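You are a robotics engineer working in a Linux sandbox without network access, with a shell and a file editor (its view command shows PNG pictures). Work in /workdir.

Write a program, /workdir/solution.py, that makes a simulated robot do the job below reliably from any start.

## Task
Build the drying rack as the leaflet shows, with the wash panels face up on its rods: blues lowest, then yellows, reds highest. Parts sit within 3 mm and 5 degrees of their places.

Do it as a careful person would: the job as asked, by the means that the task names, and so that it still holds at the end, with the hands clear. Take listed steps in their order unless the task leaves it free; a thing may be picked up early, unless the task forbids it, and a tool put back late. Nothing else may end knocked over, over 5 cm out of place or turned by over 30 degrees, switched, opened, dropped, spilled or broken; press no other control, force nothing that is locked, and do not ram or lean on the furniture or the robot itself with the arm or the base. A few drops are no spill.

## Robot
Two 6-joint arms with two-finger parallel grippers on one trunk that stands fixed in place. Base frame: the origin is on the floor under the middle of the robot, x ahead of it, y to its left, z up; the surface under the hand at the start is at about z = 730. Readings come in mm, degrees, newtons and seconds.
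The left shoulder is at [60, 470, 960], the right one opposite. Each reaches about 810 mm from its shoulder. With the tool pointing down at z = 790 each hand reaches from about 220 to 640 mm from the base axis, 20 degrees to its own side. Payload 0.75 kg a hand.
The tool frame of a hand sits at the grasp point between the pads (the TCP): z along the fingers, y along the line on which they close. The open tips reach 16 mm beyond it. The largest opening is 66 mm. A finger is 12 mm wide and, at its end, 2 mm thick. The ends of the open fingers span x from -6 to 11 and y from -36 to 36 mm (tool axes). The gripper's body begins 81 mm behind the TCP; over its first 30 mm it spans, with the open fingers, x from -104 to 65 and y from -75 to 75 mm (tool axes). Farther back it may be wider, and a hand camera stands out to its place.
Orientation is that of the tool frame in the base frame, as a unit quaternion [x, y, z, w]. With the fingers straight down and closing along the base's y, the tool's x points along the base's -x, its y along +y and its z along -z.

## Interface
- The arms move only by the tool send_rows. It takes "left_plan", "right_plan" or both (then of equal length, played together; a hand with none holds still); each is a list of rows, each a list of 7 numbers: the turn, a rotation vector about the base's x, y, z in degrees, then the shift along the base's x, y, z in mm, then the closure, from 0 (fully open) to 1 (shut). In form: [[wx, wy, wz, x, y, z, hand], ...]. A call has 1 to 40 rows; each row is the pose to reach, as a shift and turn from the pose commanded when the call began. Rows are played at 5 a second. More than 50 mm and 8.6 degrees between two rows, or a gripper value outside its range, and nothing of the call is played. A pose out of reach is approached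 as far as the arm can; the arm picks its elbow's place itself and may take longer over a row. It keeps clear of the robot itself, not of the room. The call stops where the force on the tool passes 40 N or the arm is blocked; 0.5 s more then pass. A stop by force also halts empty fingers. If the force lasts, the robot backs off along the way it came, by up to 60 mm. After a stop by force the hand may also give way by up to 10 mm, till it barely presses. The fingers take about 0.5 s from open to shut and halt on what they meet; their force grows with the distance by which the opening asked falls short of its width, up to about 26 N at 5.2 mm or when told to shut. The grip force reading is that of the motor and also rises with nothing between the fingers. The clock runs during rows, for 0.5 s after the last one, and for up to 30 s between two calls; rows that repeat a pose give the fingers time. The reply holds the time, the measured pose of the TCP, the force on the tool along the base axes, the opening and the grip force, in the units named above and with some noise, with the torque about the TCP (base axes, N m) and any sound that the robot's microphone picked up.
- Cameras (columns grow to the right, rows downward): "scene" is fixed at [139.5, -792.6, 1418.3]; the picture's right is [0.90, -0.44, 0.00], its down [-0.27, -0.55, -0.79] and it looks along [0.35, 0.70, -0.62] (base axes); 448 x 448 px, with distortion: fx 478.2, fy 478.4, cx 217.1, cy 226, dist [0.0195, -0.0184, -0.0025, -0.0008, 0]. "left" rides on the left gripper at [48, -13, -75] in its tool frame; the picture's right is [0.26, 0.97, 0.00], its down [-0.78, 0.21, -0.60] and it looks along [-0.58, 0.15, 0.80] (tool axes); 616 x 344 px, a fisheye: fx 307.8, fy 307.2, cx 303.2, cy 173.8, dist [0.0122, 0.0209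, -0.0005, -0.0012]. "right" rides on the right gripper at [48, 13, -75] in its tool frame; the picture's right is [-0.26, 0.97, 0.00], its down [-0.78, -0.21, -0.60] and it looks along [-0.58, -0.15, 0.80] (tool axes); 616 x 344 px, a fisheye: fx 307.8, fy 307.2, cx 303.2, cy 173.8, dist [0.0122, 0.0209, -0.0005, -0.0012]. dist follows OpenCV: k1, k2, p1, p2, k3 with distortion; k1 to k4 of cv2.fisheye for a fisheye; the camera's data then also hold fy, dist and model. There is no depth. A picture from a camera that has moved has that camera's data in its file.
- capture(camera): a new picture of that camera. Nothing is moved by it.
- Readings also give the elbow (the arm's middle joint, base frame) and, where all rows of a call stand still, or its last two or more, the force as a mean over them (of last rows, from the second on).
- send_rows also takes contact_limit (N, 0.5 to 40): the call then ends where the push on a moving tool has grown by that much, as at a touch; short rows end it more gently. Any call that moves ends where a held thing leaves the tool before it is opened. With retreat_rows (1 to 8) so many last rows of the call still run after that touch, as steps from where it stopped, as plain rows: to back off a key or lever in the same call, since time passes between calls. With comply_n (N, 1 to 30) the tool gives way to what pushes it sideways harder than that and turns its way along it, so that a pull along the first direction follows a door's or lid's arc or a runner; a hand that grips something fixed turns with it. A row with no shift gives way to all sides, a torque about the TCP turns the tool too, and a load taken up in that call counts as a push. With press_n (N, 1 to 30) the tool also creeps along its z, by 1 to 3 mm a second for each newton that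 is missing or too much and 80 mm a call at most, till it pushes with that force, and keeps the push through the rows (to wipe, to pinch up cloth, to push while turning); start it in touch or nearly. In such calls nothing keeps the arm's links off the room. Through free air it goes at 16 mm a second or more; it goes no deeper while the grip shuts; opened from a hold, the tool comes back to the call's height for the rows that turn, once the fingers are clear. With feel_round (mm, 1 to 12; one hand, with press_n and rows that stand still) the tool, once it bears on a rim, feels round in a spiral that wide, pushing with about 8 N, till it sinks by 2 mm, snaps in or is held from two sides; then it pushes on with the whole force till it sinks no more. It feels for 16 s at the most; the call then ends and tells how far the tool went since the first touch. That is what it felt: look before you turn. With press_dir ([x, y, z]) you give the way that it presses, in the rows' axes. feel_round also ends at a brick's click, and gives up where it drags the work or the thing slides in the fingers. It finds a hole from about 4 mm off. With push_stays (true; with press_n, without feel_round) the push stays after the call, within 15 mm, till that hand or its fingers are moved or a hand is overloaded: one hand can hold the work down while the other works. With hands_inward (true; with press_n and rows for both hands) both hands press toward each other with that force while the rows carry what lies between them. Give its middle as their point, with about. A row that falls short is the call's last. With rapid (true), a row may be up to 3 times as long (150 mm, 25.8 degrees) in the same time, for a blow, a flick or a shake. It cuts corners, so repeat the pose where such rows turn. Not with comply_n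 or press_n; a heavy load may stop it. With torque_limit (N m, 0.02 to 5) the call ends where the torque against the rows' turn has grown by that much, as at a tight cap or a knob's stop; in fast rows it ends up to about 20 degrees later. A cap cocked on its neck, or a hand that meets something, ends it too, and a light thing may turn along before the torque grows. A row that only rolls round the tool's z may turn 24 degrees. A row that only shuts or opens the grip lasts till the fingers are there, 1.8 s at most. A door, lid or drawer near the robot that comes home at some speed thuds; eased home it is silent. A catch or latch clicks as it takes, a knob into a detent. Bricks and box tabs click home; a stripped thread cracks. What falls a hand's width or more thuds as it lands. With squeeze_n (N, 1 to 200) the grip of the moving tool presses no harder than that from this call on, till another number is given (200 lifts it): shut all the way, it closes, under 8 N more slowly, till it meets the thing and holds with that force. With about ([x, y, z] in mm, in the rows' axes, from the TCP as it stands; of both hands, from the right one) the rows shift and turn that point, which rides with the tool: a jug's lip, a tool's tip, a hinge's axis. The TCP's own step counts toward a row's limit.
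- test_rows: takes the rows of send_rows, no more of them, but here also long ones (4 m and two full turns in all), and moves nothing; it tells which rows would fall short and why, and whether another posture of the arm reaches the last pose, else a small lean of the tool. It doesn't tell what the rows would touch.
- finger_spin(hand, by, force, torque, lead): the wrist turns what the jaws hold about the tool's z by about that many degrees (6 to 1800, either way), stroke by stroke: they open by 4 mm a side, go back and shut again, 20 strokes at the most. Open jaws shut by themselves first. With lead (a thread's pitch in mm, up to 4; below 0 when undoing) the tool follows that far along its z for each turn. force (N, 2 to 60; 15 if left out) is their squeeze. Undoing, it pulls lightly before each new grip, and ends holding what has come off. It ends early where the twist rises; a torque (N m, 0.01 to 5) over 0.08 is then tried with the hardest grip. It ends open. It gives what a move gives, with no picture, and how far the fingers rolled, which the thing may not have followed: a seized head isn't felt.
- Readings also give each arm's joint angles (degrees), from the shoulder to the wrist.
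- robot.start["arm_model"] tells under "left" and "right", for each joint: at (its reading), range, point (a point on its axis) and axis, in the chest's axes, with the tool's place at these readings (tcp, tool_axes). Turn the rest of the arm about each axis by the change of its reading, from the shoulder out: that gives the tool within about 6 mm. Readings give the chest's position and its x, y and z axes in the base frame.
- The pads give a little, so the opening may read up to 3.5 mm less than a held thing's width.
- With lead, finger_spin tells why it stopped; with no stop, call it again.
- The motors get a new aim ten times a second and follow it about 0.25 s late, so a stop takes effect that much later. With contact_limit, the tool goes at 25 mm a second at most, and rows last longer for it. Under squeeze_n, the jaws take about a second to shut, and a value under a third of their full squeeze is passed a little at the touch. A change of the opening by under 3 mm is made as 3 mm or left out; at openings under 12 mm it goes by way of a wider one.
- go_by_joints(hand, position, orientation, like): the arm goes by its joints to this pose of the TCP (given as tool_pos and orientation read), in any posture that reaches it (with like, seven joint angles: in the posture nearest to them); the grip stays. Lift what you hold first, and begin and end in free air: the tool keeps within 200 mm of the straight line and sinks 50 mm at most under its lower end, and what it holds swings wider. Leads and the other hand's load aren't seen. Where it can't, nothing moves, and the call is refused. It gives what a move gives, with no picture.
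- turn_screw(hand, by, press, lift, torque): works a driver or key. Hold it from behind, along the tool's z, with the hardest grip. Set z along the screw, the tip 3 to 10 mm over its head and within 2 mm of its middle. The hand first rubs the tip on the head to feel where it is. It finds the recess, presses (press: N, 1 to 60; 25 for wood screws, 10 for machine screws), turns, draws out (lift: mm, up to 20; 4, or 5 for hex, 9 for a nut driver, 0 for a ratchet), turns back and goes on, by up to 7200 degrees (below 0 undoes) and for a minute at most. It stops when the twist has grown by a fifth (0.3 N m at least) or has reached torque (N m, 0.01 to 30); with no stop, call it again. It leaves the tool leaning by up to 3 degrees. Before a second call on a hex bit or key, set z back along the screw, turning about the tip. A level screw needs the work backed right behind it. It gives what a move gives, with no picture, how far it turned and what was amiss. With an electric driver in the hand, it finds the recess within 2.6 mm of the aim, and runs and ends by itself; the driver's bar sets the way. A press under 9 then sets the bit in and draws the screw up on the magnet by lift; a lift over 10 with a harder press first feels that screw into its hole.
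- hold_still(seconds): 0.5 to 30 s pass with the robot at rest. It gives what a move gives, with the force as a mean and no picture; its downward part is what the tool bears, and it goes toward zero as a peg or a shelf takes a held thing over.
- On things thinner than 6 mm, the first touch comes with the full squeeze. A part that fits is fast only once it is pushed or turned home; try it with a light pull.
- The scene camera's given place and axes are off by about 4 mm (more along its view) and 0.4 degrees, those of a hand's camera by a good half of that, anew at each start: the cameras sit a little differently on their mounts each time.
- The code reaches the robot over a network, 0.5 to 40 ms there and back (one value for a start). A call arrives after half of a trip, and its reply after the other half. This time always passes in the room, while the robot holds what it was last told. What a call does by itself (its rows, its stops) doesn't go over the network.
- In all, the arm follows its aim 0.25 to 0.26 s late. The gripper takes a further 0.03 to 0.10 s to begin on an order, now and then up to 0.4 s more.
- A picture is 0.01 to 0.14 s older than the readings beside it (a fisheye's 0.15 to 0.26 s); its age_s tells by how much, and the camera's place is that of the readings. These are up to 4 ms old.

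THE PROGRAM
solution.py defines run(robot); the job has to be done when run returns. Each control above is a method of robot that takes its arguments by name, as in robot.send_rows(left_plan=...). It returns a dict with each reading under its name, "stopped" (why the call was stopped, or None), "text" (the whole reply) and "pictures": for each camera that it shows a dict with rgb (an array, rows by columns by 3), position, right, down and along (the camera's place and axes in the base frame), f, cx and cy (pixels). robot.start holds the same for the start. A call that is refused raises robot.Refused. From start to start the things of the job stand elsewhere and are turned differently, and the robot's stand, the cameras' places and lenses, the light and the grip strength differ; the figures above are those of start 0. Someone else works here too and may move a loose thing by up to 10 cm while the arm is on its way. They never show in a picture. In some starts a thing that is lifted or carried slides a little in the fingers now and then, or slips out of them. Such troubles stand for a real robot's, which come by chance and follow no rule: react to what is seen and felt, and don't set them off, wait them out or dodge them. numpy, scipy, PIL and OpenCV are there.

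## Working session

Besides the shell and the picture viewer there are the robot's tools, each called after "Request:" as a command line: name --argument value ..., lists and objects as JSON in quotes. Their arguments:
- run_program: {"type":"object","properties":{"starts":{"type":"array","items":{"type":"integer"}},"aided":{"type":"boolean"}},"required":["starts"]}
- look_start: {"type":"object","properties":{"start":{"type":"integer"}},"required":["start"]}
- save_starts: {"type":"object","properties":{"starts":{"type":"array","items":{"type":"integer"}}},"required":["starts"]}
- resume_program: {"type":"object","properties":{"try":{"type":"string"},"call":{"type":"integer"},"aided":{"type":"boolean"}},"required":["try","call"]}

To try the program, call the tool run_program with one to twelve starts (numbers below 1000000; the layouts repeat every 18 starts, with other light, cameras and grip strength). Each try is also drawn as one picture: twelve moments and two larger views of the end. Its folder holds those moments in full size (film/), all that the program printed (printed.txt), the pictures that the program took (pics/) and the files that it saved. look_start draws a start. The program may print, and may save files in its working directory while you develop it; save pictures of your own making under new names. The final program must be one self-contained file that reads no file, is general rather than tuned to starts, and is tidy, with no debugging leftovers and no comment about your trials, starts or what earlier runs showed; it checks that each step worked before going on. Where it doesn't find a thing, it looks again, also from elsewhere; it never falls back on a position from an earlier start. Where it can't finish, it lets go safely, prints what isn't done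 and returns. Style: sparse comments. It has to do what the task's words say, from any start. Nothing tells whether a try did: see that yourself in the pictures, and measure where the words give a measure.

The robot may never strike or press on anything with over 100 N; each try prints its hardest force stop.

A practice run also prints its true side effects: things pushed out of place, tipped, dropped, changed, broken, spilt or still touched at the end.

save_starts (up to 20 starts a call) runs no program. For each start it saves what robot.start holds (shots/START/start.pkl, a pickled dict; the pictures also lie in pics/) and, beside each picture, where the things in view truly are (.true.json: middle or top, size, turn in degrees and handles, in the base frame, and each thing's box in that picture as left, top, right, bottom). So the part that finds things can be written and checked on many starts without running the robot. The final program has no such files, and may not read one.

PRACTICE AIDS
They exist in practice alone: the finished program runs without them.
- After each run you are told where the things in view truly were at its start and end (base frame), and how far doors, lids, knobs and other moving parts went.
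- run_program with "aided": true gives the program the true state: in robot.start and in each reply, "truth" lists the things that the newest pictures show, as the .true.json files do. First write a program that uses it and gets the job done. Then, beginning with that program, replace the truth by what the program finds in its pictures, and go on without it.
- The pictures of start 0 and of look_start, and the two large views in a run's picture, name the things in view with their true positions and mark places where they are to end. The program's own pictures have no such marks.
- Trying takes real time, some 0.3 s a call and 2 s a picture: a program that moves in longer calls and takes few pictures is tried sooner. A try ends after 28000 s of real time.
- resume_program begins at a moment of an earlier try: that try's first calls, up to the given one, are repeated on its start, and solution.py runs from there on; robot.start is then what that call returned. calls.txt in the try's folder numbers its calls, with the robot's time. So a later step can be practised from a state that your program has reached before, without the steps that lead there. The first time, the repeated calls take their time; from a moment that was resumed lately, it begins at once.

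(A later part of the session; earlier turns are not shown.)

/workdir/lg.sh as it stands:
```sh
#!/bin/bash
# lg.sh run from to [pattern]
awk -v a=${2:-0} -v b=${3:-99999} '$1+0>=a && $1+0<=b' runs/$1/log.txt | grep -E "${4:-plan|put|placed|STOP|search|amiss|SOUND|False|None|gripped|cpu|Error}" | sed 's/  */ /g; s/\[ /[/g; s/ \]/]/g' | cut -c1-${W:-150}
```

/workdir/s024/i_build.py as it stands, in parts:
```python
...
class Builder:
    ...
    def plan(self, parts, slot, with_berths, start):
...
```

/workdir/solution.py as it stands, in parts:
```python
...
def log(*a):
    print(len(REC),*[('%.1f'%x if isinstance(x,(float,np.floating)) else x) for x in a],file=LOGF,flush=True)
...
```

```bash
cd /workdir && cat s/c_shapes.py s/e_find.py s/g_plan.py
```

```text
# ---------------------------------------------------------------- shapes: long along x, origin at the bottom (a rod: on its axis)

class Shape:
    """Boxes for hiding and collisions; edge samples (point, tangent, two face normals) for the pictures."""

    def __init__(self, name, boxes, edges=(), rounds=(), pegs=(), step=4.0, tone=0, slop=0.0, contrast=1.0):
        self.name, self.tone, self.slop, self.contrast = name, tone, slop, np.array(contrast)
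        self.rounds = list(rounds) + list(pegs)
        self.body = np.array(boxes, float)
        self.boxes = np.array(list(boxes) + [(p - [r, r, 0], q + [r, r, 1.5]) for p, q, r in pegs], float)
        self.low, self.high = self.body[:, 0].min(0), self.body[:, 1].max(0)
        self.middle, self.radius = (self.low + self.high) / 2, norm(self.high - self.low) / 2 + 6
        self.step = step
        self.samples = np.array([(point, unit(q - p), n1, n2) for p, q, n1, n2 in edges
                                 for point in along(p, q, step)]).reshape(-1, 4, 3)
        point, tangent, n1, n2 = self.samples.transpose(1, 0, 2)
        self.top = np.stack([point, tangent, n1 + n2 - Z])[:, point[:, 2] > self.high[2] - 0.01]
        self.corners = np.array([grid(*box.T) for box in self.boxes])

    def skin(self):
        return np.vstack([box_points(*box, 9) for box in self.boxes])

    def outline(self, eye):
        """Points, tangents and outward directions (zero at creases) of the edges that face the eye."""
        point, tangent, n1, n2 = self.samples.transpose(1, 0, 2)
        front1, front2 = ((eye - point) * n1).sum(1) > 0, ((eye - point) * n2).sum(1) > 0
        found = [np.stack([point, tangent, (n1 + n2) * (front1 != front2)[:, None]], 1)[front1 | front2]]
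        for p, q, r in self.rounds:
            axis = unit(q - p)
            view = eye - p - axis * ((eye - p) @ axis)
            sine = min(r / (norm(view) + 1e-6), 0.99)
            points = along(p, q, self.step)
            for side in (-1, 1):
                out = unit(view) * sine + side * np.cross(axis, unit(view)) * np.sqrt(1 - sine ** 2)
                found.append(np.stack(np.broadcast_arrays(points + r * out, axis, out), 1))
        return np.vstack(found).transpose(1, 0, 2)


def along(p, q, step):
    n = max(1, round(norm(q - p) / step))
    return p + (q - p) * ((np.arange(n) + 0.8) / (n + 0.6))[:, None]


def box_points(low, high, step):
    points = grid(*[span(a, b, step) for a, b in zip(low, high)])
    return points[((points == low) | (points == high)).any(1)]


def prism_edges(profile, half):
    """Edges of an anticlockwise x-z profile drawn out along y."""
    corners = np.insert(np.array(profile, float), 1, 0, axis=1)
    ends = np.roll(corners, -1, 0)
    normals = unit(np.cross(Y, ends - corners))
    edges = [(p + side * half * Y, q + side * half * Y, n, side * Y)
             for p, q, n in zip(corners, ends, normals) for side in (-1, 1)]
    return edges + [(p - half * Y, p + half * Y, n, m) for p, n, m in zip(corners, normals, np.roll(normals, 1, 0))]


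def ring_edges(centre, axis, radius, count):
    spoke = unit(np.cross(axis, Y))
    corners = [centre + radius * rot(axis * a) @ spoke for a in np.linspace(0, 360, count + 1)]
    return [(p, q, axis, unit(p + q - 2 * centre)) for p, q in zip(corners, corners[1:])]


def block(name, x, y, z, feet=0, marks=(), **more):
    edges = prism_edges([(-x, feet), (x, feet), (x, z), (-x, z)], y)
    return Shape(name, [((-x, -y, 0), (x, y, z))], edges + list(marks), **more)


def peg(x, y, z):
    return np.array([x, y, z]), np.array([x, y, z + PEG_HEIGHT - 1.5]), 4.0


def side_shape():
    top, floor, inner, outer = SIDE_HEIGHT, SIDE_HEIGHT - NOTCH_DEPTH, NOTCH_X - 5.5, NOTCH_X + 5.5
    right = [(65, 0), (65, top), (outer, top), (outer, floor), (inner, floor), (inner, top)]
    boxes = [((-65, -8, 0), (65, 8, floor))]
    boxes += [((a, -8, floor - 1), (b, 8, top)) for a, b in ((-65, -outer), (-inner, inner), (outer, 65))]
    return Shape('side', boxes, prism_edges(right + [(-x, z) for x, z in right[::-1]], 8),
                 pegs=[peg(x, 0, top) for x in (-PEG_X, PEG_X)])


def rod_shape():
    ends = [X * x for x in (-106, 106)]
    rims = ring_edges(ends[0], -X, 4.7, 24) + ring_edges(ends[1], X, 4.7, 24)
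    return Shape('rod', [((-106, -4.3, -4.3), (106, 4.3, 4.3))], rims, rounds=[(*ends, 4.4)], slop=0.9, contrast=(0.75, 0.62))


def panel_shape():
    paint = np.insert([(-54.5, -22.4), (45.5, -22.4), (45.5, 22.4), (-54.5, 22.4)], 2, PANEL_HEIGHT, axis=1)
    return block('panel', 58, 26, PANEL_HEIGHT, marks=[(p, q, Z, Z) for p, q in zip(paint, np.roll(paint, -1, 0))])


def toward_margin(points):
    """For points on the edges of a panel's face: the way to its white margin."""
    on_rim = (np.abs(points[:, :2]) > PANEL.high[:2] - 0.1).any(1)
    return points * [1, 1, 0] * (np.where(on_rim, -1, 1) * (points[:, 2] > PANEL_HEIGHT - 0.1))[:, None]


MAT_HEIGHT, BASE_HEIGHT, SIDE_HEIGHT, CAP_HEIGHT, PANEL_HEIGHT, PEG_HEIGHT = 12.0, 17.5, 36.0, 18.0, 3.0, 10.0
PEG_X, NOTCH_X, NOTCH_DEPTH, ROD_RADIUS, STACK_Y, PANEL_Y = 52.0, 28.0, 11.0, 5.0, 90.0, 36.0
MAT_Z = TABLE_Z + MAT_HEIGHT
MAT = block('mat', 164, 429, MAT_HEIGHT, step=10, tone=-1)
BASE = block('base', 70, 110, BASE_HEIGHT, feet=2, step=5, tone=1,
             pegs=[peg(x, y, BASE_HEIGHT) for x in (-PEG_X, PEG_X) for y in (-STACK_Y, STACK_Y)])
SIDE, ROD, PANEL, CAP = side_shape(), rod_shape(), panel_shape(), block('cap', 65, 8, CAP_HEIGHT)
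LEAFLET_WIDTH, LEAFLET_LEAN = 420, 22.0
LEAFLET = Shape('leaflet', [((np.tan(np.radians(LEAFLET_LEAN)) * z - 12, -LEAFLET_WIDTH / 2 - 15, 0), (240, LEAFLET_WIDTH / 2 + 15, z))
                            for z in range(20, 300, 20)])
BODY = Shape('body', [((0, -700, 0), (183, 700, 841))])
# What rods and panels first lie on, and how high it holds them.
STANDS = {ROD: (Shape('cradles', [((x - 7, -11, -11), (x + 7, 11, 0)) for x in (-80, 80)]), 6.5),
          PANEL: (Shape('bars', [((x - 5, -28, -10), (x + 5, 28, 0)) for x in (-38, 38)]), 10.0)}

# Cross-sections of a finger: z, x from, x to, and y from, y to beyond half the opening.
FINGER = np.array([(16.5, -3.5, 9.5, 0, 2), (-30, -20, 20, 3, 22.5), (-45, -25, 24, 4, 27.5),
                   (-58, -29, 30, 4.5, 30.5), (-76, -29, 29, 4.5, 32)])


def finger_points(opening, step, grow=0.0):
    """Points round each cross-section: finger, section, point, xyz."""
    z = span(FINGER[0, 0], FINGER[-1, 0], step)
    x0, x1, y0, y1 = [np.interp(-z, -FINGER[:, 0], FINGER[:, k])[:, None] + grow * (-1) ** k for k in range(1, 5)]
    u, v = np.array([p for p in grid(span(0, 1, 0.2), span(0, 1, 0.34)) if 0 in p or 1 in p]).T
    points = np.stack(np.broadcast_arrays(x0 + u * (x1 - x0), opening / 2 + y0 + v * (y1 - y0), z[:, None] + grow), -1)
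    return np.stack([points, points * [1, -1, 1]])


@functools.lru_cache(None)
def hand_points(opening):
    fingers = finger_points(opening, 8).reshape(-1, 3)
    fingers = fingers[np.unique(np.round(fingers / [7, 5, 1]), axis=0, return_index=True)[1]]
    tips = grid(span(*FINGER[0, 1:3], 7), np.outer([-1, 1], [opening / 2, opening / 2 + 2]).ravel(), [TIP[2]])
    return np.vstack([tips, fingers, HAND_SKIN])


TIP, PADS, LENS, SIGHT = np.array([(3, 0, 16.5), (3, 0, 11.5), (48, -13, -75), (-0.58, 0, 0.81)])
HAND = np.array([((-30, -76, -110), (30, 76, -72)), ((40, -25, -93), (66, 25, -69)),
                 ((-112, -22, -150), (-40, 22, -89)), ((-45, -45, -230), (45, 45, -110))], float)
HAND_SKIN = np.vstack([box_points(*box, step) for box, step in zip(HAND, (15, 13, 20, 30))])
# ---------------------------------------------------------------- finding things

AREA = np.array([(150.0, -660.0), (860.0, 740.0)])
UPRIGHT, LYING = np.eye(3), rot(X * 90)
# How a top looks from above: weight of its edges, then brightness + j saturation inside and around it.
LOOKS = {BASE: (0.2, 1 - 2j, -1 - 2j), MAT: (1, -1j, 1j), PANEL: (1, 0.5 + 0.25j, -0.4),
         SIDE: (1, 0.3 + 0.3j, -0.3), CAP: (1, -0.3 + 0.6j, 0), ROD: (1, 0.6 - 0.6j, -0.6)}


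def line_map(image):
    """Thin lines as complex numbers of their doubled direction, about equally strong whatever their contrast."""
    doubled = -((cv2.Sobel(image, cv2.CV_32F, 1, 0) - 1j * cv2.Sobel(image, cv2.CV_32F, 0, 1)) ** 2).sum(2)
    strength = np.sqrt(np.abs(doubled)) / (30 + image.max(2))
    ridge = np.maximum(strength - cv2.GaussianBlur(strength, (0, 0), 1.5), 0)
    lines = doubled / (np.abs(doubled) + 1e-6) * ridge ** 2 / (ridge ** 2 + 0.15 ** 2)
    return cv2.GaussianBlur(lines.real, (0, 0), 0.8) + 1j * cv2.GaussianBlur(lines.imag, (0, 0), 0.8)


def overlay(views, plane, xs, ys, known):
    """Lines and colours of all views, laid over each other on a plane, without the known things."""
    total = np.zeros((3, len(xs), len(ys)), np.complex64)
    for view in views:
        camera = view.camera()
        *foot, drop = apply(inv(plane), camera[:3, 3])[0]
        i, j = (slice(*np.searchsorted(axis, at + max(1.6 * drop, 300) * np.array([-1, 1]))) for axis, at in zip((xs, ys), foot))
        points = apply(plane, np.stack(np.broadcast_arrays(xs[i, None], ys[j], 0), -1))
        if min(points.shape) < 3 or drop < 30:
            continue
        seen = apply(inv(camera), points)
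        uv = view.project(seen)
        shown = view.shows(uv)
        shown[shown] = ~hidden(view, camera[:3, 3], points[shown] * 1.05 - camera[:3, 3] * 0.05, known)
        weight = cv2.erode(shown.astype(np.float32), None) * drop ** 2 * 4e4 / (seen * seen).sum(-1) ** 2
        patch = view.sample(uv)
        bright = patch.max(2) + 1
        colour = bright / 255 - 0.5 + 1j * (0.7 - patch.min(2) / bright)
        total[:, i, j] += weight * np.stack([line_map(patch), colour, np.ones_like(colour)])
    return total[:2] / (total[2].real + 0.08)


def pattern(shape, R, top, cell):
    """Points and weights of the top of a shape that rests turned by R."""
    point, tangent, out = (a @ R.T for a in shape.outline(R.T @ (Z * 1e5 + [1, 1, 0])))
    keep = (np.abs(point[:, 2] - top) < 1) & (np.abs(tangent[:, 2]) < 0.1)
    point, tangent, out = point[keep, :2], tangent[keep] @ [1, 1j, 0], unit(out[keep, :2])
    rim = out.any(1)
    edge, inner, outer = LOOKS[shape]
    inset = {BASE: 20, PANEL: 8}.get(shape, 2 * cell)
    bands = np.vstack([point[rim] - inset * out[rim], point[rim] + inset * out[rim]])
    return ((point @ [1, 1j], -edge * tangent ** 2 / len(point)),
            (bands @ [1, 1j], np.repeat([inner, outer], rim.sum()) / rim.sum()))


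def proposals(shape, R, floor, views, count, area=AREA, cell=5.0, known=()):
    """The likeliest level poses of a shape turned by R and resting at that height, best first, with their scores."""
    heights = shape.body.reshape(-1, 3) @ R[2] if shape is not ROD else np.array([-ROD_RADIUS, 0])
    maps = overlay(views, pose(Z * (floor + np.ptp(heights))), *(np.arange(*ends, cell) for ends in area.T), known)
    size = [fft.next_fast_len(n + 30) for n in maps.shape[1:]]
    spectra, patterns = fft.fft2(maps, size), pattern(shape, R, heights.max(), cell)
    best, best_yaw = np.full(size, -9, np.float32), np.zeros(size, np.float32)
    whole = 180 if R is UPRIGHT and shape is not PANEL else 360
    for yaw in np.arange(-90, whole - 90, min(3, 100 * cell / shape.radius)):
        turn, kernels = np.exp(1j * np.radians(yaw)), np.zeros_like(spectra)
        for kernel, (points, weights), factor in zip(kernels, patterns, (turn ** 2, 1)):
            cells = np.round(points * turn / cell)
            np.add.at(kernel, (cells.real.astype(int) % size[0], cells.imag.astype(int) % size[1]), weights * factor)
        score = fft.ifft2((spectra * fft.fft2(kernels).conj()).sum(0)).real
        best_yaw[score > best] = yaw
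        best = np.maximum(best, score)
    peaks = np.argwhere(best == cv2.dilate(best, np.ones((9, 9))))
    peaks = peaks[np.argsort(-best[tuple(peaks.T)])[:count]]
    return [(best[i, j], pose((*area[0] + [i * cell, j * cell], floor - heights.min()), rot(Z * best_yaw[i, j]) @ R))
            for i, j in peaks]


def fit(thing, starts, doubt, views, others, reaches=(6, 4, 3, 2)):
    """Fits a thing from each of the starts (in its holder's frame) and keeps the best, the first at a tie."""
    results = []
    for start in starts:
        thing.local, thing.offset, thing.doubt = start, np.zeros(6), doubt
        adjust([thing], views, [thing], others, reaches)
        score = evidence(thing, views, others) if len(starts) > 1 else 0
        results.append((score + (0.1 * abs(score) + 2) * (not results), thing.local))
    thing.local, thing.offset = max(results, key=lambda result: result[0])[1], np.zeros(6)
    return support(thing, views, others)[0]


def tilts(T, shape):
    """Starts for a thing that may lean on something."""
    centre = pose(shape.middle)
    return [raised(T @ centre @ pose(R=rot([roll, pitch, 0])) @ inv(centre), dz)
            for roll, pitch, dz in [(0, 0, 0), (0, 0, 6), (0, 0, -6), (13, 0, 0), (-13, 0, 0), (0, 6, 0), (0, -6, 0)]]


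def rod_offset(T, views, others):
    """How far a rod lies along its axis from T, by where its gleam ends; None if no view shows an end squarely."""
    shifts, total, weights = span(-12, 12, 0.25), 0, 0
    for view, end in itertools.product(views, (-1, 1)):
        camera = view.camera()
        eye = apply(inv(T), camera[:3, 3])[0] - end * ROD.high[0] * X
        spokes = rot(X * span(-70, 70, 10)[:, None]) @ unit(eye * [0, 1, 1])
        points = apply(T, end * (ROD.high[0] + shifts)[:, None, None] * X + 4.8 * spokes)
        uv = view.project(apply(inv(camera), points))
        shown = view.shows(uv) & ~hidden(view, camera[:3, 3], points.reshape(-1, 3), others).reshape(len(shifts), -1)
        stripes = shown[np.abs(shifts + 1) < 5].all(0)
        if stripes.sum() > 10 and 78 < angle(eye, end * X) < 125 and norm(eye) < 290:
            strip = view.sample(uv)[:, stripes]
            strip -= strip.mean(1, keepdims=True)
            gleam = strip[np.abs(shifts + 5) < 1].mean(0)
            likeness = (strip * gleam).mean((1, 2)) / ((gleam ** 2).mean() + 15 ** 2)
            fading = np.clip(np.pad(likeness[:-6] - likeness[6:], 3), 0, 0.6) * (shifts > -5)
            total, weights = total + fading[::end], weights + likeness[np.abs(shifts + 5) < 1].mean()
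    return shifts[gaussian_filter1d(total, 4).argmax()] if weights > 0.6 else None


def paint_hue(panel, views, others):
    """The hue of a panel's wash, from its least bleached pictures."""
    points, colours = apply(panel.T, grid(span(-45, 35, 10), span(-15, 15, 10), [PANEL_HEIGHT])), []
    for view in views:
        if in_sight(view, panel):
            camera = view.camera()
            uv = view.project(apply(inv(camera), points))
            colours += list(view.sample(uv[None])[0][view.shows(uv) & ~hidden(view, camera[:3, 3], points, others)])
    colours = np.array(sorted(colours, key=sum) or [np.zeros(3)])
    return cv2.cvtColor(colours[:len(colours) // 2 + 1].mean(0, dtype=np.float32)[None, None], cv2.COLOR_RGB2HSV)[0, 0, 0]


# ---------------------------------------------------------------- planning

class Terrain:
    """The height of all that stands on the table, grown by a row of margins."""
    CELL = 2.0
    # Margin beside and above things, and the cost of breaking it.
    MARGINS = np.array([(0, 0, np.inf), (3, 0, 25), (5, 2.5, 4), (10, 5, 1), (16, 5, 0.5), (20, 18, 0.2)])
    TOUCH, SWAY, TRAVEL = 0, 4, 5

    def __init__(self, things):
        height = np.full(((AREA[1] - AREA[0]) / self.CELL).astype(int), TABLE_Z, np.float32)
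        boxes = [corners for thing in things for corners in apply(thing.T, thing.shape.corners)]
        for corners in sorted(boxes, key=lambda corners: corners[:, 2].max()):
            cells = np.round(((corners[:, :2] - AREA[0]) / self.CELL - 0.5) * 16).astype(np.int32)
            cv2.fillConvexPoly(height, cv2.convexHull(cells[:, ::-1].copy()), corners[:, 2].max(), shift=4)
        discs = [cv2.getStructuringElement(cv2.MORPH_ELLIPSE, (2 * int(r / self.CELL) + 1,) * 2) for r in self.MARGINS[:, 0]]
        self.maps = np.dstack([cv2.dilate(height, disc) + np.float32(lift) for disc, lift in zip(discs, self.MARGINS[:, 1])])
        self.maps[..., self.TRAVEL] = np.maximum(self.maps[..., self.TRAVEL], MAT_Z + SIDE_HEIGHT + PEG_HEIGHT + 6)

    def under(self, points):
        cells = np.clip((points[..., :2] - AREA[0]) / self.CELL, 0, np.array(self.maps.shape[:2]) - 1).astype(np.intp)
        return self.maps[cells[..., 0], cells[..., 1]]

    def room(self, T, points):
        """How far the points clear each margin, for each pose."""
        found = [np.zeros((0, len(self.MARGINS)))]
        for start in range(0, len(T), 200):
            at = apply(T[start:start + 200], points)
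            found.append((at[..., 2:] - self.under(at)).min(1))
        return np.vstack(found)

    def rested(self, T, shape):
        """The pose in which a part would come to lie, dropped there."""
        points = apply(T, shape.skin)
        centre = apply(T, shape.middle)[0]
        arms = np.c_[np.ones(len(points)), (points - centre)[:, :2]]
        lift, *slope = linprog([1, 0, 0], -arms, points[:, 2] - self.under(points)[:, 0],
                               bounds=[(None, None), (-0.7, 0.7), (-0.7, 0.7)]).x
        turn = rot(np.degrees(np.arctan([slope[1], -slope[0], 0]))) if shape is not ROD else \
            rot(np.cross(T[:3, 0], Z) * np.degrees(np.arctan(slope @ T[:2, 0])))
        return pose(centre + Z * lift, turn) @ pose(-centre) @ T

    def cost(self, T, points):
        return np.where(self.room(T, points) < 0, self.MARGINS[:, 2], 0).max(1)


class Grasp:
    """A pose of the tool in a part's frame, with the finger tips `bite` past the point of contact."""

    def __init__(self, R, contact, bite, width, opening, cost, seats=True, press=0.0):
        self.pose, self.contact = pose(contact, R) @ pose(Z * bite - TIP), pose(contact)
        self.width, self.opening, self.cost, self.seats, self.press = width, opening, cost, seats, press
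        self.leeway = min(1, (opening - width) / 9)


@functools.cache
def grasps(shape):
    """Across the thickness, with an offset and a tilt; a side also flat, or by its middle tooth to stand it up."""
    # Width, height of the contact, bite, offsets, and openings with their costs.
    width, z, deep, offsets, openings = {
        SIDE: (16, 27, 9, (0, 14, -14, 45, -45, -58), {38: 0, 26: 1.5}),
        CAP: (16, 11, 7, (0, 20, -20, 40, -40, -56), {38: 0, 26: 1.5}),
        ROD: (10, 0, 6.5, (0, 25, -25, 50, -50, -85), {28: 0, 19: 3}),
        PANEL: (52, 1.5, 6.5, (0, 14, -14, 49, -49), {WIDE: 0, 60: 2})}[shape]
    turns = [(x, 0, tilt) for x in offsets for tilt in (0, 12, -12, 22, -22, -32, -42)] + [(0, 180, 0)] * (shape is PANEL)
    found = []
    for (x, yaw, tilt), opening in itertools.product(turns, openings):
        R, cost = rot(Z * yaw) @ rot(Y * tilt) @ DOWN, (x / 25) ** 2 + openings[opening] + yaw / 180
        found.append(Grasp(R, (x, 0, z), deep, width, opening, cost))
        # What lies flat on the mat is taken with the lowest corners of the tips touching it.
        shallow = (z - shape.low[2] - 0.6 - np.ptp(FINGER[0, 1:3]) / 2 * abs(R[2, 0])) / -R[2, 2]
        if shape in STANDS and (abs(x) < 30 or x == offsets[-1]):
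            found.append(Grasp(R, (x, 0, z), shallow, width, opening, cost + 5 + abs(tilt) / 8, press=1.0 * (shape is PANEL) + 0.5))
    if shape is SIDE:
        found += [Grasp(rot(X * roll) @ rot(Z * 90) @ DOWN, (0, 0, 31.5), 4, 45, 50, 7, seats=False)
                  for roll in (0, 25, -25, 38, -38, 45, -45, 52, -52)]
        found += [Grasp(rot(X * roll) @ rot(Y * tilt) @ DOWN, (x, 0, 18), 3, SIDE_HEIGHT, 50, 2 + abs(x) / 20, seats=False)
                  for roll, tilt, x in grid((90, -90), (0, 20, -20, -33, -45), (0, 17, -17))]
    return [grasp for grasp in found if not inside(apply(inv(grasp.pose), shape.skin), HAND, 6).any()]


def inside(points, boxes, margin):
    return ((points[:, None] > boxes[:, 0] - margin) & (points[:, None] < boxes[:, 1] + margin)).all(2).any(1)


@functools.cache
def symmetries(shape):
    yaws, rolls = (0,) if shape is PANEL else (0, 180), (0, 12, -12, 24, -24) if shape is ROD else (0,)
    return np.array([pose(R=rot(Z * yaw) @ rot(X * roll)) for yaw in yaws for roll in rolls])


def awkwardness(arm, T, opening, terrain):
    """The cost of these tool poses, and of coming straight down to them."""
    cost = np.maximum(arm.strain(T), arm.strain(raised(T, 30)))
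    fine = cost < 20
    cost[fine] += terrain.cost(T[fine], hand_points(opening))
    return np.where(fine, cost, np.inf)


class Plan:
    """The cheapest ways to bring a part to its goal: at once, or by way of berths and the other hand.

    With no goal, any berth will do from which the part can be taken again.
    """

    def __init__(self, arms, shape, goal, berths, terrain):
        self.shape, self.terrain = shape, terrain
        self.holds = list(itertools.product(arms, grasps(shape)))
        self.places, penalties = map(np.array, zip(*([] if goal is None else [(goal, 0)]) + berths))
        self.is_goal = (np.arange(len(penalties)) == 0) & (goal is not None)
        self.own = np.array([grasp.cost + 4 for _, grasp in self.holds])
        # A panel may fall the last few millimetres onto the mat, where the finger tips have no room.
        self.drops = 8.0 * ((self.places[:, 2:3, 3:] < MAT_Z + 1) & (shape is PANEL))
        picks = self.costs(self.places, terrain).min(1)
        puts = self.costs(raised(self.places, self.drops[:, 0]), terrain).min(1) if self.drops.any() else picks.copy()
        puts[np.ix_(self.is_goal, [not grasp.seats for _, grasp in self.holds])] = np.inf
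        self.remaining = penalties + picks.min(1) if goal is None else np.where(self.is_goal, 0, np.inf)
        for _ in range(4):
            ways = puts + self.remaining[:, None]
            self.onward, self.direct = ways.min(0), self.is_goal[ways.argmin(0)]
            self.remaining = np.minimum(self.remaining, (picks + self.own + self.onward).min(1) + penalties)

    def costs(self, poses, terrain):
        """By pose, symmetry and hold."""
        alike = poses[:, None] @ symmetries(self.shape)
        return np.stack([awkwardness(arm, alike @ grasp.pose, grasp.opening, terrain) for arm, grasp in self.holds], -1)

    def pick(self, part, terrain, avoid):
        """The cost of the whole way for this part, and the move to begin with."""
        # Beside something tall the hand may lean away from it: a narrow part turns with the closing pads.
        pivot = pose(Z * self.holds[0][1].contact[2, 3])
        leans = np.array([0] if self.shape is PANEL else [0, 12, -12, 22, -22, 32, -32])
        poses = np.array([raised(part.T @ pivot @ pose(R=rot(X * lean)) @ inv(pivot), abs(lean) / 7) for lean in leans])
        total = self.costs(poses, terrain) + self.own + self.onward + [avoid.count(hold) * 4 for hold in self.holds]
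        total[1:] += np.abs(leans[1:, None, None]) / 3 + [6 if grasp.seats else np.inf for _, grasp in self.holds]
        k, s, h = np.unravel_index(total.argmin(), total.shape)
        symmetry = symmetries(self.shape)[s]
        return total[k, s, h], Move(part, *self.holds[h], symmetry, inv(part.T @ symmetry) @ poses[k] @ symmetry, self.direct[h])

    def put(self, move):
        """The remaining cost for the part in the hand, where it goes next, and whether that is the goal."""
        alike = self.places[:, None] @ symmetries(self.shape)
        # The planned grasp stands in where the part has shifted in the fingers and just misses every place.
        actual, planned = (awkwardness(move.arm, raised(alike @ grasp, self.drops), move.grasp.opening, self.terrain)
                           for grasp in (inv(move.part.local), move.grasp.pose))
        total = np.minimum(actual, planned + 15) + self.remaining[:, None]
        total[self.is_goal] += 0 if move.grasp.seats else np.inf
        p, s = np.unravel_index(total.argmin(), total.shape)
        return total[p, s], alike[p, s], self.is_goal[p]


class Move:
    """One part's way from a grip to a release."""

    def __init__(self, part, arm, grasp, symmetry, lean, direct):
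        self.part, self.arm, self.grasp, self.symmetry, self.lean, self.direct = part, arm, grasp, symmetry, lean, direct
        self.slot = self.origin = self.held = None
```

```bash
cd /workdir && sed -n 268,322p s/i_build.py; cat > t61.py <<'E'
import glob,re,numpy as np
for d in sorted(glob.glob('runs/0[12][0-9]_start*')):
    if int(d[5:8])<19: continue
    try: L=open(d+'/log.txt').read().splitlines()
    except: continue
    out=[];stop=-99;plan=None
    for i,l in enumerate(L):
        try: c=int(l.split()[0])
        except: continue
        if 'left the tool' in l: stop=c
        if ' plan ' in l: plan=l
        if ' search ' in l and c-stop>8:
            f=next((x for x in L[i:] if 'found' in x and 'True' in x),None)
            v=np.array(re.findall(r'-?\d+\.?\d*',l.split('[')[1]),float)
            w=np.array(re.findall(r'-?\d+\.?\d*',f.split('[')[2].split(']')[0]),float) if f else v*0
            out.append(f"{l.split()[2][0]}{c}(+{c-int(plan.split()[0]) if plan else 0}) d{(w-v).round().astype(int).tolist()}")
        if ' gripped ' in l and float(l.split()[2])<6: out.append(f'empty{c}')
    if out: print(d[5:],' '.join(out)[:220])
E
python t61.py
```

```text
    # ------------------------------------------------------------ handling

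    def pick(self, move):
        arm, part, grasp = move.arm, move.part, move.grasp
        part.local = part.local @ move.symmetry
        self.travel(arm, self.above(arm, raised(part.T @ move.lean @ grasp.pose @ pose(Z * -25), 40)))
        before, view = part.T, self.look(arm)
        if not self.seen(part, [view]):
            self.inspect(part)
            if part not in self.table.things or norm(gap(part.T, before)) > 6:
                return False
        T = raised(part.T @ move.lean @ grasp.pose, -grasp.press)
        arm.asked = grasp.opening
        top = apply(part.T, part.shape.body.reshape(-1, 3))[:, 2].max()
        hover = raised(T, max(self.above(arm, T, Terrain.SWAY, hand_points(grasp.opening))[2, 3] - T[2, 3], top + 3 - apply(T, TIP)[0, 2]))
        self.travel(arm, raised(hover, 15))
        if self.reach_down(arm, hover, T, grasp.leeway):
            move.origin = arm.T, part.T
            if self.lift(move):
                return True
        self.release(arm, grasp.opening)
        return False

    def lift(self, move):
        """Shuts the fingers and lifts the part, if it is between them."""
        arm, part, grasp = move.arm, move.part, move.grasp
        arm.grip(0, 5)
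        log('  gripped', arm.opening, gap(part.T @ grasp.pose, arm.T))  # dev
        if not -4.5 < arm.opening - grasp.width < 2:
            return False
        # The pads centre the part and square it to the hand.
        contact = grasp.contact
        nominal = inv(grasp.pose) @ contact
        shift = gap(inv(arm.T) @ part.T @ contact, nominal) * [1, 0, 1, 0, 1, 0]
        move.held = nudged(nominal, shift) @ inv(contact)
        part.holder, part.local, arm.load = arm, move.held, part
        arm.slide(arm.within_reach(raised(arm.T, 30)), 8)
        return True

    def reach_down(self, arm, hover, T, tolerance):
        """Lowers the open fingers to T; says whether they got there."""
        lead = np.zeros(3)
        for attempt in range(4):
            arm.settle(shifted(hover, lead * [1, 1, 0]), 1.3 * tolerance)
            arm.slide(shifted(T, lead), 6)
            miss = gap(T, arm.T)[:3]
            log('  down', gap(T, arm.T))  # dev
            if norm(miss) < tolerance * (2.7 + 0.3 * attempt):
                return True
            lead = np.clip(lead + 0.7 * miss, -4, 4)
            arm.slide(hover, 8)
        return False

    def release(self, arm, opening):
        part, arm.load = arm.load, None
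019_start21 c1081(+9) d[-8, 0, 0]
020_start44 p265(+42) d[-552, -34, -796] p344(+121) d[-552, 0, -751]
020_start45 s740(+37) d[54, -68, 7] p754(+51) d[16, 6, 1] r1222(+35) d[0, 9, -2]
020_start49 empty1095
020_start51 p188(+24) d[9, 1, 0] c755(+8) d[17, -26, -1]
020_start52 empty765 c776(+8) d[-41, -75, 0]
022_start40 c1465(+101) d[1, -6, -1] c1553(+80) d[2, -20, -1] p1583(+110) d[10, -1, 1]
022_start51 empty572 p583(+8) d[-554, -101, -797] p711(+47) d[-552, -62, -750]
023_start46 empty984 c1002(+15) d[25, 53, 0]
024_start56 empty768 c781(+10) d[-2, 58, 0]
024_start57 c723(+30) d[-200, 19, -126]
024_start59 c954(+37) d[-60, -96, -67] c999(+10) d[5, -1, -4] c1324(+36) d[0, -115, -8] p1406(+118) d[0, -58, 0] p1561(+10) d[0, -79, 0] p1599(+48) d[-507, 72, -869] p2165(+30) d[-507, 49, -751]
024_start63 c708(+98) d[-32, 32, 1]
024_start65 c744(+91) d[7, -1, -2]
```

```bash
cd /workdir && P="plan|put|placed|STOP|search|amiss|gripped|found.*True|in hand|caged|down|seen cap"; W=130 ./lg.sh 024_start57 690 735 "$P"; echo; W=130 ./lg.sh 024_start63 675 720 "$P"; echo;  W=130 ./lg.sh 024_start56 755 790 "$P"; echo; W=130 ./lg.sh 020_start52 755 785 "$P"
```

```text
693 placed [-0.7 -0.3 0.4 0.1 -0.1 0.3]
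693 plan the left cap, 126 mm up 18.2 True left from [485.8 38.1 751.] grasp [-24.1 0. 20.1 0. -42. 0.] 38
695 seen cap None [88.9 87.5] [7. 6.] [0.2 0.8 0. -0. 0. -0.2] [486. 38.9 742.]
697 seen cap True [99. 88.5] [96. 24.] [0.1 0.1 -0.1 -0. -0.1 0.] [485.9 38.2 741.8]
700 down [0.9 -1.3 -0.6 0. -0.3 -0.1]
701 gripped 15.0 [-0.3 -0.9 -0.9 0.3 -0.1 -0.2]
703 in hand [65.8 35.3] [33. 14.] [0. 0. 0. 0. 0. 0.]
705 in hand [77.8 31.2] [32. 14.] [0. 0. 0. 0. 0. 0.]
710 put [0.1 -0.4 15. 0.1 0.1 -0.1]
712 caged [-0.4 0.6 -0.2 0.6 0.8 1.4] [51.3 71.4] [74. 12.]
717 seen cap False [42.9 30.8] [96. 24.] [0.2 0.1 -0. 0. 0. -0.] [1.3 90.6 125.5]
720 seen cap False [40.7 26.] [192. 48.] [-0.2 -0.3 -0. -0. 0. 0.1] [0.9 90.1 125.5]
723 seen cap False [49. 29.4] [288. 66.] [0.3 0.1 -0.1 -0.1 0. -0.1] [1.4 90.6 125.4]
723 placed [1.1 0.5 -0. -0. -0. -0.]
723 search cap [602.9 47.4 876.9]

676 put [3.5 -0.1 15. -0.2 -0. 0.]
678 caged [3.4 0.4 5.9 0.8 4.3 -0.2] [77.7 50.] [92. 20.]
680 gripped 14.8 [7.7 -0.4 10.3 0.8 26.6 0.8]
683 in hand [69. 63.6] [27. 9.] [-0.1 0.4 -3.4 -0.3 5. 0.3]
688 put [-3.6 -0.1 13.5 0.2 0.2 -0.1]
690 caged [-4.4 0.6 10.3 0.9 0.4 0.6] [66.7 71.4] [91. 19.]
692 gripped 14.8 [6.3 0.1 10.6 0. 32.1 1.3]
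695 in hand [83.3 25.] [28. 10.] [0. 0. 0.4 -0.3 0. -0.2]
704 seen cap False [55.1 27.8] [96. 16.] [1. -1.1 -0.1 0. -0.1 0.] [459.1 139.6 741.9]
706 seen cap False [57.7 14.7] [192. 32.] [-2.2 2.6 -0.2 0.1 -0.1 0.4] [455.8 143.3 741.9]
708 seen cap False [60.9 14.] [282. 41.] [-2.3 2.5 -0. 0.1 -0.1 0.3] [455.8 143.2 742.]
708 placed [458.1 140.7 751.]
708 search cap [458.1 140.7 751.]
714 found cap [77.3 73.6] 52.4 [426.3 172.6 751.7] [1. 0.1 -44.6] True
716 seen cap True [95.9 88.9] [96. 16.] [0.5 -0.4 -0.4 0.1 0.1 0.1] [426.9 172.4 742.3]
716 plan the left cap, 126 mm up 7.7 True left from [426.9 172.2 751.7] grasp [-19. 0. 20.9 0. -12. 0.] 38
718 seen cap True [86.2 90.] [78. 8.] [-0.2 0.5 -0.1 0. -0. -0.2] [426.7 172.8 742.6]

756 seen cap True [74. 69.2] [94. 24.] [-0.2 1. -0.3 -0. 0.1 0.7] [1. 90.3 125.2]
756 placed [1. 0.3 -0.3 -0. 0.1 0.2]
756 plan the right cap, 126 mm up 14.9 True right from [434.8 -30. 751.] grasp [-22.5 0. 20.6 0. -32. 0.] 38
759 seen cap True [98. 90.] [47. 8.] [-0.2 0.3 0.1 0. -0. 0.] [434.6 -29.7 742.1]
763 down [2.5 0.5 -1.2 0.3 -0.5 -0.]
767 down [1.1 -1.3 -1.6 -0.2 -0.2 -0.5]
768 gripped 0.0 [-0.2 -1. -1.2 -0.2 0.2 -0.3]
771 plan the right cap, 126 mm up 15.8 True right from [434.6 -29.7 751.1] grasp [-40.8 0. 20.9 0. -22. 0.] 38
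773 seen cap False [61.5 33.3] [94. 13.] [-3. 0. 0. 0. -0.1 -0.2] [431.6 -29.7 742.2]
775 seen cap False [60.2 7.7] [96. 24.] [-1.6 4.4 -0.1 -0. -0.1 -0.4] [433. -25.3 742.]
778 seen cap False [41.2 6.] [192. 48.] [-2.3 2.7 -0.2 -0.1 -0.1 -0.1] [432.3 -27. 741.9]
781 seen cap False [45.7 4.1] [287. 72.] [-2.9 4. 0.4 0.1 -0.1 -0.3] [431.7 -25.7 742.5]
781 search cap [434.6 -29.7 751.1]
789 found cap [99. 83.3] 75.7 [432.5 28.8 751.] [0. -0. -90.7] True

755 seen cap True [87.8 88.5] [96. 24.] [0.5 0.5 -0.2 0. 0.1 0.2]
755 placed [0. 0.4 -0.2 0. 0.1 0.4]
755 plan the right cap, 126 mm up 11.9 True right from [486.8 -124.5 751.] grasp [-39. 0. 20.9 0. -12. 0.] 38
758 seen cap True [96.6 90.] [87. 8.] [-0. -0.3 0. 0. -0. -0.]
761 down [0.2 -0.8 -4.3 -0.2 0.4 -0.2]
764 down [0.3 0.1 -0.1 -0.3 0.1 -0.2]
765 gripped 0.0 [2. 0.2 3. -0. -0.1 -0.4]
768 plan the right cap, 126 mm up 12.8 True right from [486.7 -124.7 751.] grasp [-22.5 0. 20.6 0. -32. 0.] 38
770 seen cap False [1.4 10.] [69. 8.] [0. 0. 0. 0. 0. 0.]
772 seen cap False [1.1 7.7] [91. 11.] [0. 0. 0. 0. -0. -0.]
774 seen cap False [0.5 2.7] [187. 35.] [0. 0. 0. 0. -0. -0.]
776 seen cap False [0.4 1.9] [282. 51.] [0. 0. 0. 0. -0. -0.]
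776 search cap [486.7 -124.7 751.]
782 found cap [86.5 76.2] 48.0 [446. -199.4 751.] [0. 0. -88.7] True
784 seen cap True [98.9 50.] [91. 0.] [-0. -0. -0.2 0. -0.1 -0.2]
784 plan the right cap, 126 mm up 12.6 True right from [446. -199.4 750.9] grasp [26.3 0. 18.7 0. 22. 0.] 38
```

```bash
cd /workdir && cat rp.py off.py t48.py t49.py ed.py; P="plan|put|placed|STOP|search|amiss|gripped|found.*True|in hand|caged|down|seen cap"; W=130 ./lg.sh 024_start63 608 676 "$P"
```

```text
# replay a recorded run offline: B=replay('011_start0',upto=call)
exec(open('off.py').read())
class Done(BaseException): pass
class Replay:
    class Refused(Exception): pass
    def __init__(s,d,upto):
        s.d='runs/'+d;s.start,s.rec=pickle.load(open(s.d+'/rec.pkl','rb'));s.i=0;s.upto=min(upto,len(s.rec))
        s.pics=[f for f in sorted(glob.glob(s.d+'/pics/*.png'),key=lambda f:int(os.path.basename(f).split('_')[0])) if not os.path.basename(f).startswith('000')]
    def __getattr__(s,n):
        def f(**k):
            if s.i>=s.upto: raise Done
            if n=='capture':
                while s.i<s.upto-1 and s.rec[s.i][0]!=n: s.i+=1;print('skip call',s.i)
            elif s.rec[s.i][0]=='capture':
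                print('extra call',s.i);return [o for m,_,o in s.rec[:s.i] if m!='capture'][-1]
            m,_,o=s.rec[s.i];s.i+=1
            if m=='capture':
                j=sum(r[0]=='capture' for r in s.rec[:s.i])-1
                o=dict(o,pictures={c:dict(p,rgb=cv2.imread(s.pics[j])[:,:,::-1]) for c,p in o['pictures'].items()})
            return o
        return f
VIEWS=[]
def replay(d,upto=10**9,show=10**9):
    global log,ROB
    ROB=Replay(d,upto);B=Builder(ROB)
    def log(*a):
        if ROB.i>=show: print(ROB.i,*[('%.1f'%x if isinstance(x,(float,np.floating)) else x) for x in a])
    try: B.build()
    except (Done,Stuck,Halted) as e: print('ended',repr(e))
    return B
def state(n):
    view,S=[x for x in VIEWS if x[0].number==n][0];out=[]
    for t,l,h in S:
        c=Thing(t.shape,l);c.holder=h if isinstance(h,Arm) else None
        if isinstance(h,Thing): c.local=[x[1] for x in S if x[0] is h][0]@l
        out.append(c)
    return view,out
def show(ns,cols=3,scale=1,marks=True):
    tile([draw(state(n)[0],state(n)[1] if marks else [],scale) for n in ns],cols)
class _P(pickle.Pickler):
    def persistent_id(s,o): return ('S',o.name) if isinstance(o,Shape) else ('R','') if isinstance(o,Replay) else None
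class _U(pickle.Unpickler):
    def persistent_load(s,p): return SH[p[1]] if p[0]=='S' else None
def keep(o,f): _P(open(f,'wb')).dump(o)
def back(f): return _U(open(f,'rb')).load()
# offline harness
import pickle,glob,time,sys,os,collections
import numpy as np
np.set_printoptions(precision=1,suppress=True,linewidth=220)
QUIET=False;SEARCHES=[];REC=[];VIEWS=[]
def log(*a):
    if not QUIET: print(*[('%.1f'%x if isinstance(x,(float,np.floating)) else x) for x in a])
for f in sorted(glob.glob(os.environ.get('SRC','s')+'/[a-y]_*.py')): exec(compile(open(f).read(),f,'exec'))
RUNS=[0,19,38,61,80,100,120,140,161]
class Rob: pass
def load(r,run='010'):
    st,LOG=pickle.load(open(f'runs/{run}_start{r}/log.pkl','rb'));rob=Rob();rob.start=st;arms={h:Arm(rob,h,s) for h,s in(('left',1),('right',-1))};views=[];truth={}
    for k,(h,pic,o,tr,cmd) in enumerate(LOG):
        arms[h].note(o);views.append(View(arms[h],pic,k+1))
        for t in tr: truth[(t['name'],tuple(np.round(np.array(t['centre'])/3)))]=t
    return list(arms.values()),views,list(truth.values())
def draw(view,things,scale=2,mask=False):
    im=cv2.resize((255*(view.image[:,:,::-1]/65280.)**.8).astype(np.uint8),None,fx=scale,fy=scale,interpolation=cv2.INTER_CUBIC)
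    if mask:
        cs,_=cv2.findContours(view.clear,cv2.RETR_LIST,cv2.CHAIN_APPROX_NONE);cv2.drawContours(im,[((c+.5)*scale).astype(np.int32) for c in cs],-1,(255,0,255),1)
    for t in things:
        if not in_sight(view,t): continue
        e=Edges(view,t,things)
        if not len(e): continue
        d=e.match(2)
        for u,ok in zip((e.uv+.5)*scale-.5,np.abs(d)<1+e.slop): cv2.circle(im,(int(round(u[0]*16)),int(round(u[1]*16))),16,(0,255,0) if ok else (0,0,255),-1,cv2.LINE_AA,4)
    return im[::-1,::-1]
def tile(ims,cols,out='v/a.png'):
    ims=list(ims)+[ims[0]*0]*(-len(ims)%cols);cv2.imwrite(out,np.vstack([np.hstack(ims[i:i+cols]) for i in range(0,len(ims),cols)]))
SH={s.name:s for s in(BODY,MAT,BASE,SIDE,ROD,PANEL,CAP,LEAFLET,STANDS[ROD][0],STANDS[PANEL][0])}
def restore(r):
    arms,views,truth=load(r);E,TH=pickle.load(open(f'v/full{r}.pkl','rb'));tb=Table(arms)
    for a,e in zip(arms,E): a.error=e
    for n,T,c in TH:
        t=Thing(SH[n],T);t.colour=c;(tb.things if len(t.shape.samples) else tb.fixtures).append(t)
    tb.mat,tb.base=tb.things[:2];tb.stands=[(ROD if t.shape.name=='cradles' else PANEL,t.T) for t in tb.fixtures if t.shape.name in ("cradles","bars")]
    return tb,views,truth
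# t48.py RUN_startK call : state and the views of the search that began at this call (first 3 or 6 pictures)
exec(open('rp.py').read())
d,c=sys.argv[1],int(sys.argv[2])
_s=Builder.search
def search(self,shape,point):
    if ROB.i>=c:
        _f=Table.find;got=[]
        def find(tb,shape,views,area,rests,leaning):
            got.append(1)
            if len(got)==2: keep((self,shape,point,list(views)),'st/s%s_%d.pkl'%(d,c));raise Done
            n=len(tb.things);r=_f(tb,shape,views,area,rests,leaning)
            if len(tb.things)>n: del tb.things[n:];keep((self,shape,point,list(views)),'st/s%s_%d.pkl'%(d,c));raise Done
            return r
        Table.find=find
    return _s(self,shape,point)
Builder.search=search
replay(d)
# rod y over time: program's belief vs brute-force scan of the rims in each view
exec(open('rp.py').read())
import os
d=sys.argv[1]
B=replay(d)
keep((B,VIEWS),'st/views_%s.pkl'%d)
def sub(f,a,b,n=1):
    f=f if '/' in f or '.' in f else __import__('glob').glob(f'/workdir/s/{f}_*.py')[0]
    s=open(f).read();assert a in s,(f,a);open(f,'w').write(s.replace(a,b) if n==0 else s.replace(a,b,n))
def cut(f,a,b,new=''):
    f=f if '/' in f or '.' in f else __import__('glob').glob(f'/workdir/s/{f}_*.py')[0]
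    s=open(f).read();i=s.index(a);j=s.index(b,i) if b else len(s);open(f,'w').write(s[:i]+new+s[j:])
610 placed [0.9 -0.1 0.6 0.2 -0.1 -0.2]
610 plan the left cap, 126 mm up 9.3 True left from [336.4 36.9 751.] grasp [-39. 0. 20.9 0. -12. 0.] 38
613 seen cap True [87. 90.] [90. 8.] [0. 0.5 -0. 0. -0.1 -0.2] [336.4 37.5 742.]
616 down [-0.8 -2.1 -0.3 -0.2 -0.1 -0.4]
617 gripped 14.8 [-1.1 -2.1 -0. -0.2 0.1 -0.4]
619 in hand [54.3 37.5] [29. 20.] [0. 0. 0. 0. 0. 0.]
621 in hand [67.7 36.4] [29. 20.] [0. 0. 0. 0. 0. 0.]
627 put [-0.2 -0.1 15.1 0.2 0.1 0.]
629 caged [0.3 -0.8 5.7 0.2 4.3 0.8] [65.1 26.9] [84. 24.]
631 gripped 14.8 [3.1 -0.7 2. 0.2 4.3 0.6]
634 in hand [71.4 40.9] [26. 20.] [-0.2 -0.1 1.6 0.2 0.9 0.1]
641 put [0.2 -0.5 13.3 0.1 0.2 0.2]
643 caged [1. -1. 4.8 -0.3 5.3 1.4] [51.8 36.4] [54. 20.]
645 gripped 14.8 [4.8 -1.6 4.6 -0.2 10.8 1.1]
648 in hand [57.1 57.9] [33. 17.] [-0.4 0.2 0.7 -0.2 2.8 -0.4]
652 put [1.8 0.1 17.2 -0. -0.2 -0.1]
654 caged [2. 0.1 5.6 0.3 3.3 1.1] [56.1 16.] [80. 23.]
656 gripped 14.8 [5.3 -0.2 8.7 -0.4 16.8 0.6]
659 in hand [63.9 52.9] [34. 15.] [-0.2 0.5 -3.1 -0.5 5.5 -0.]
664 put [-1.6 0.5 14.9 -0.3 0. 0.4]
666 caged [-1.7 0.3 9.5 -0.3 0.2 1.] [44.7 43.5] [83. 21.]
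668 gripped 14.8 [6.1 -1.1 10.1 -1.4 22.1 0.8]
671 in hand [63. 42.9] [25. 12.] [0.2 0.9 -0.2 -0. 0.1 1.]
676 put [3.5 -0.1 15. -0.2 -0. 0.]
```

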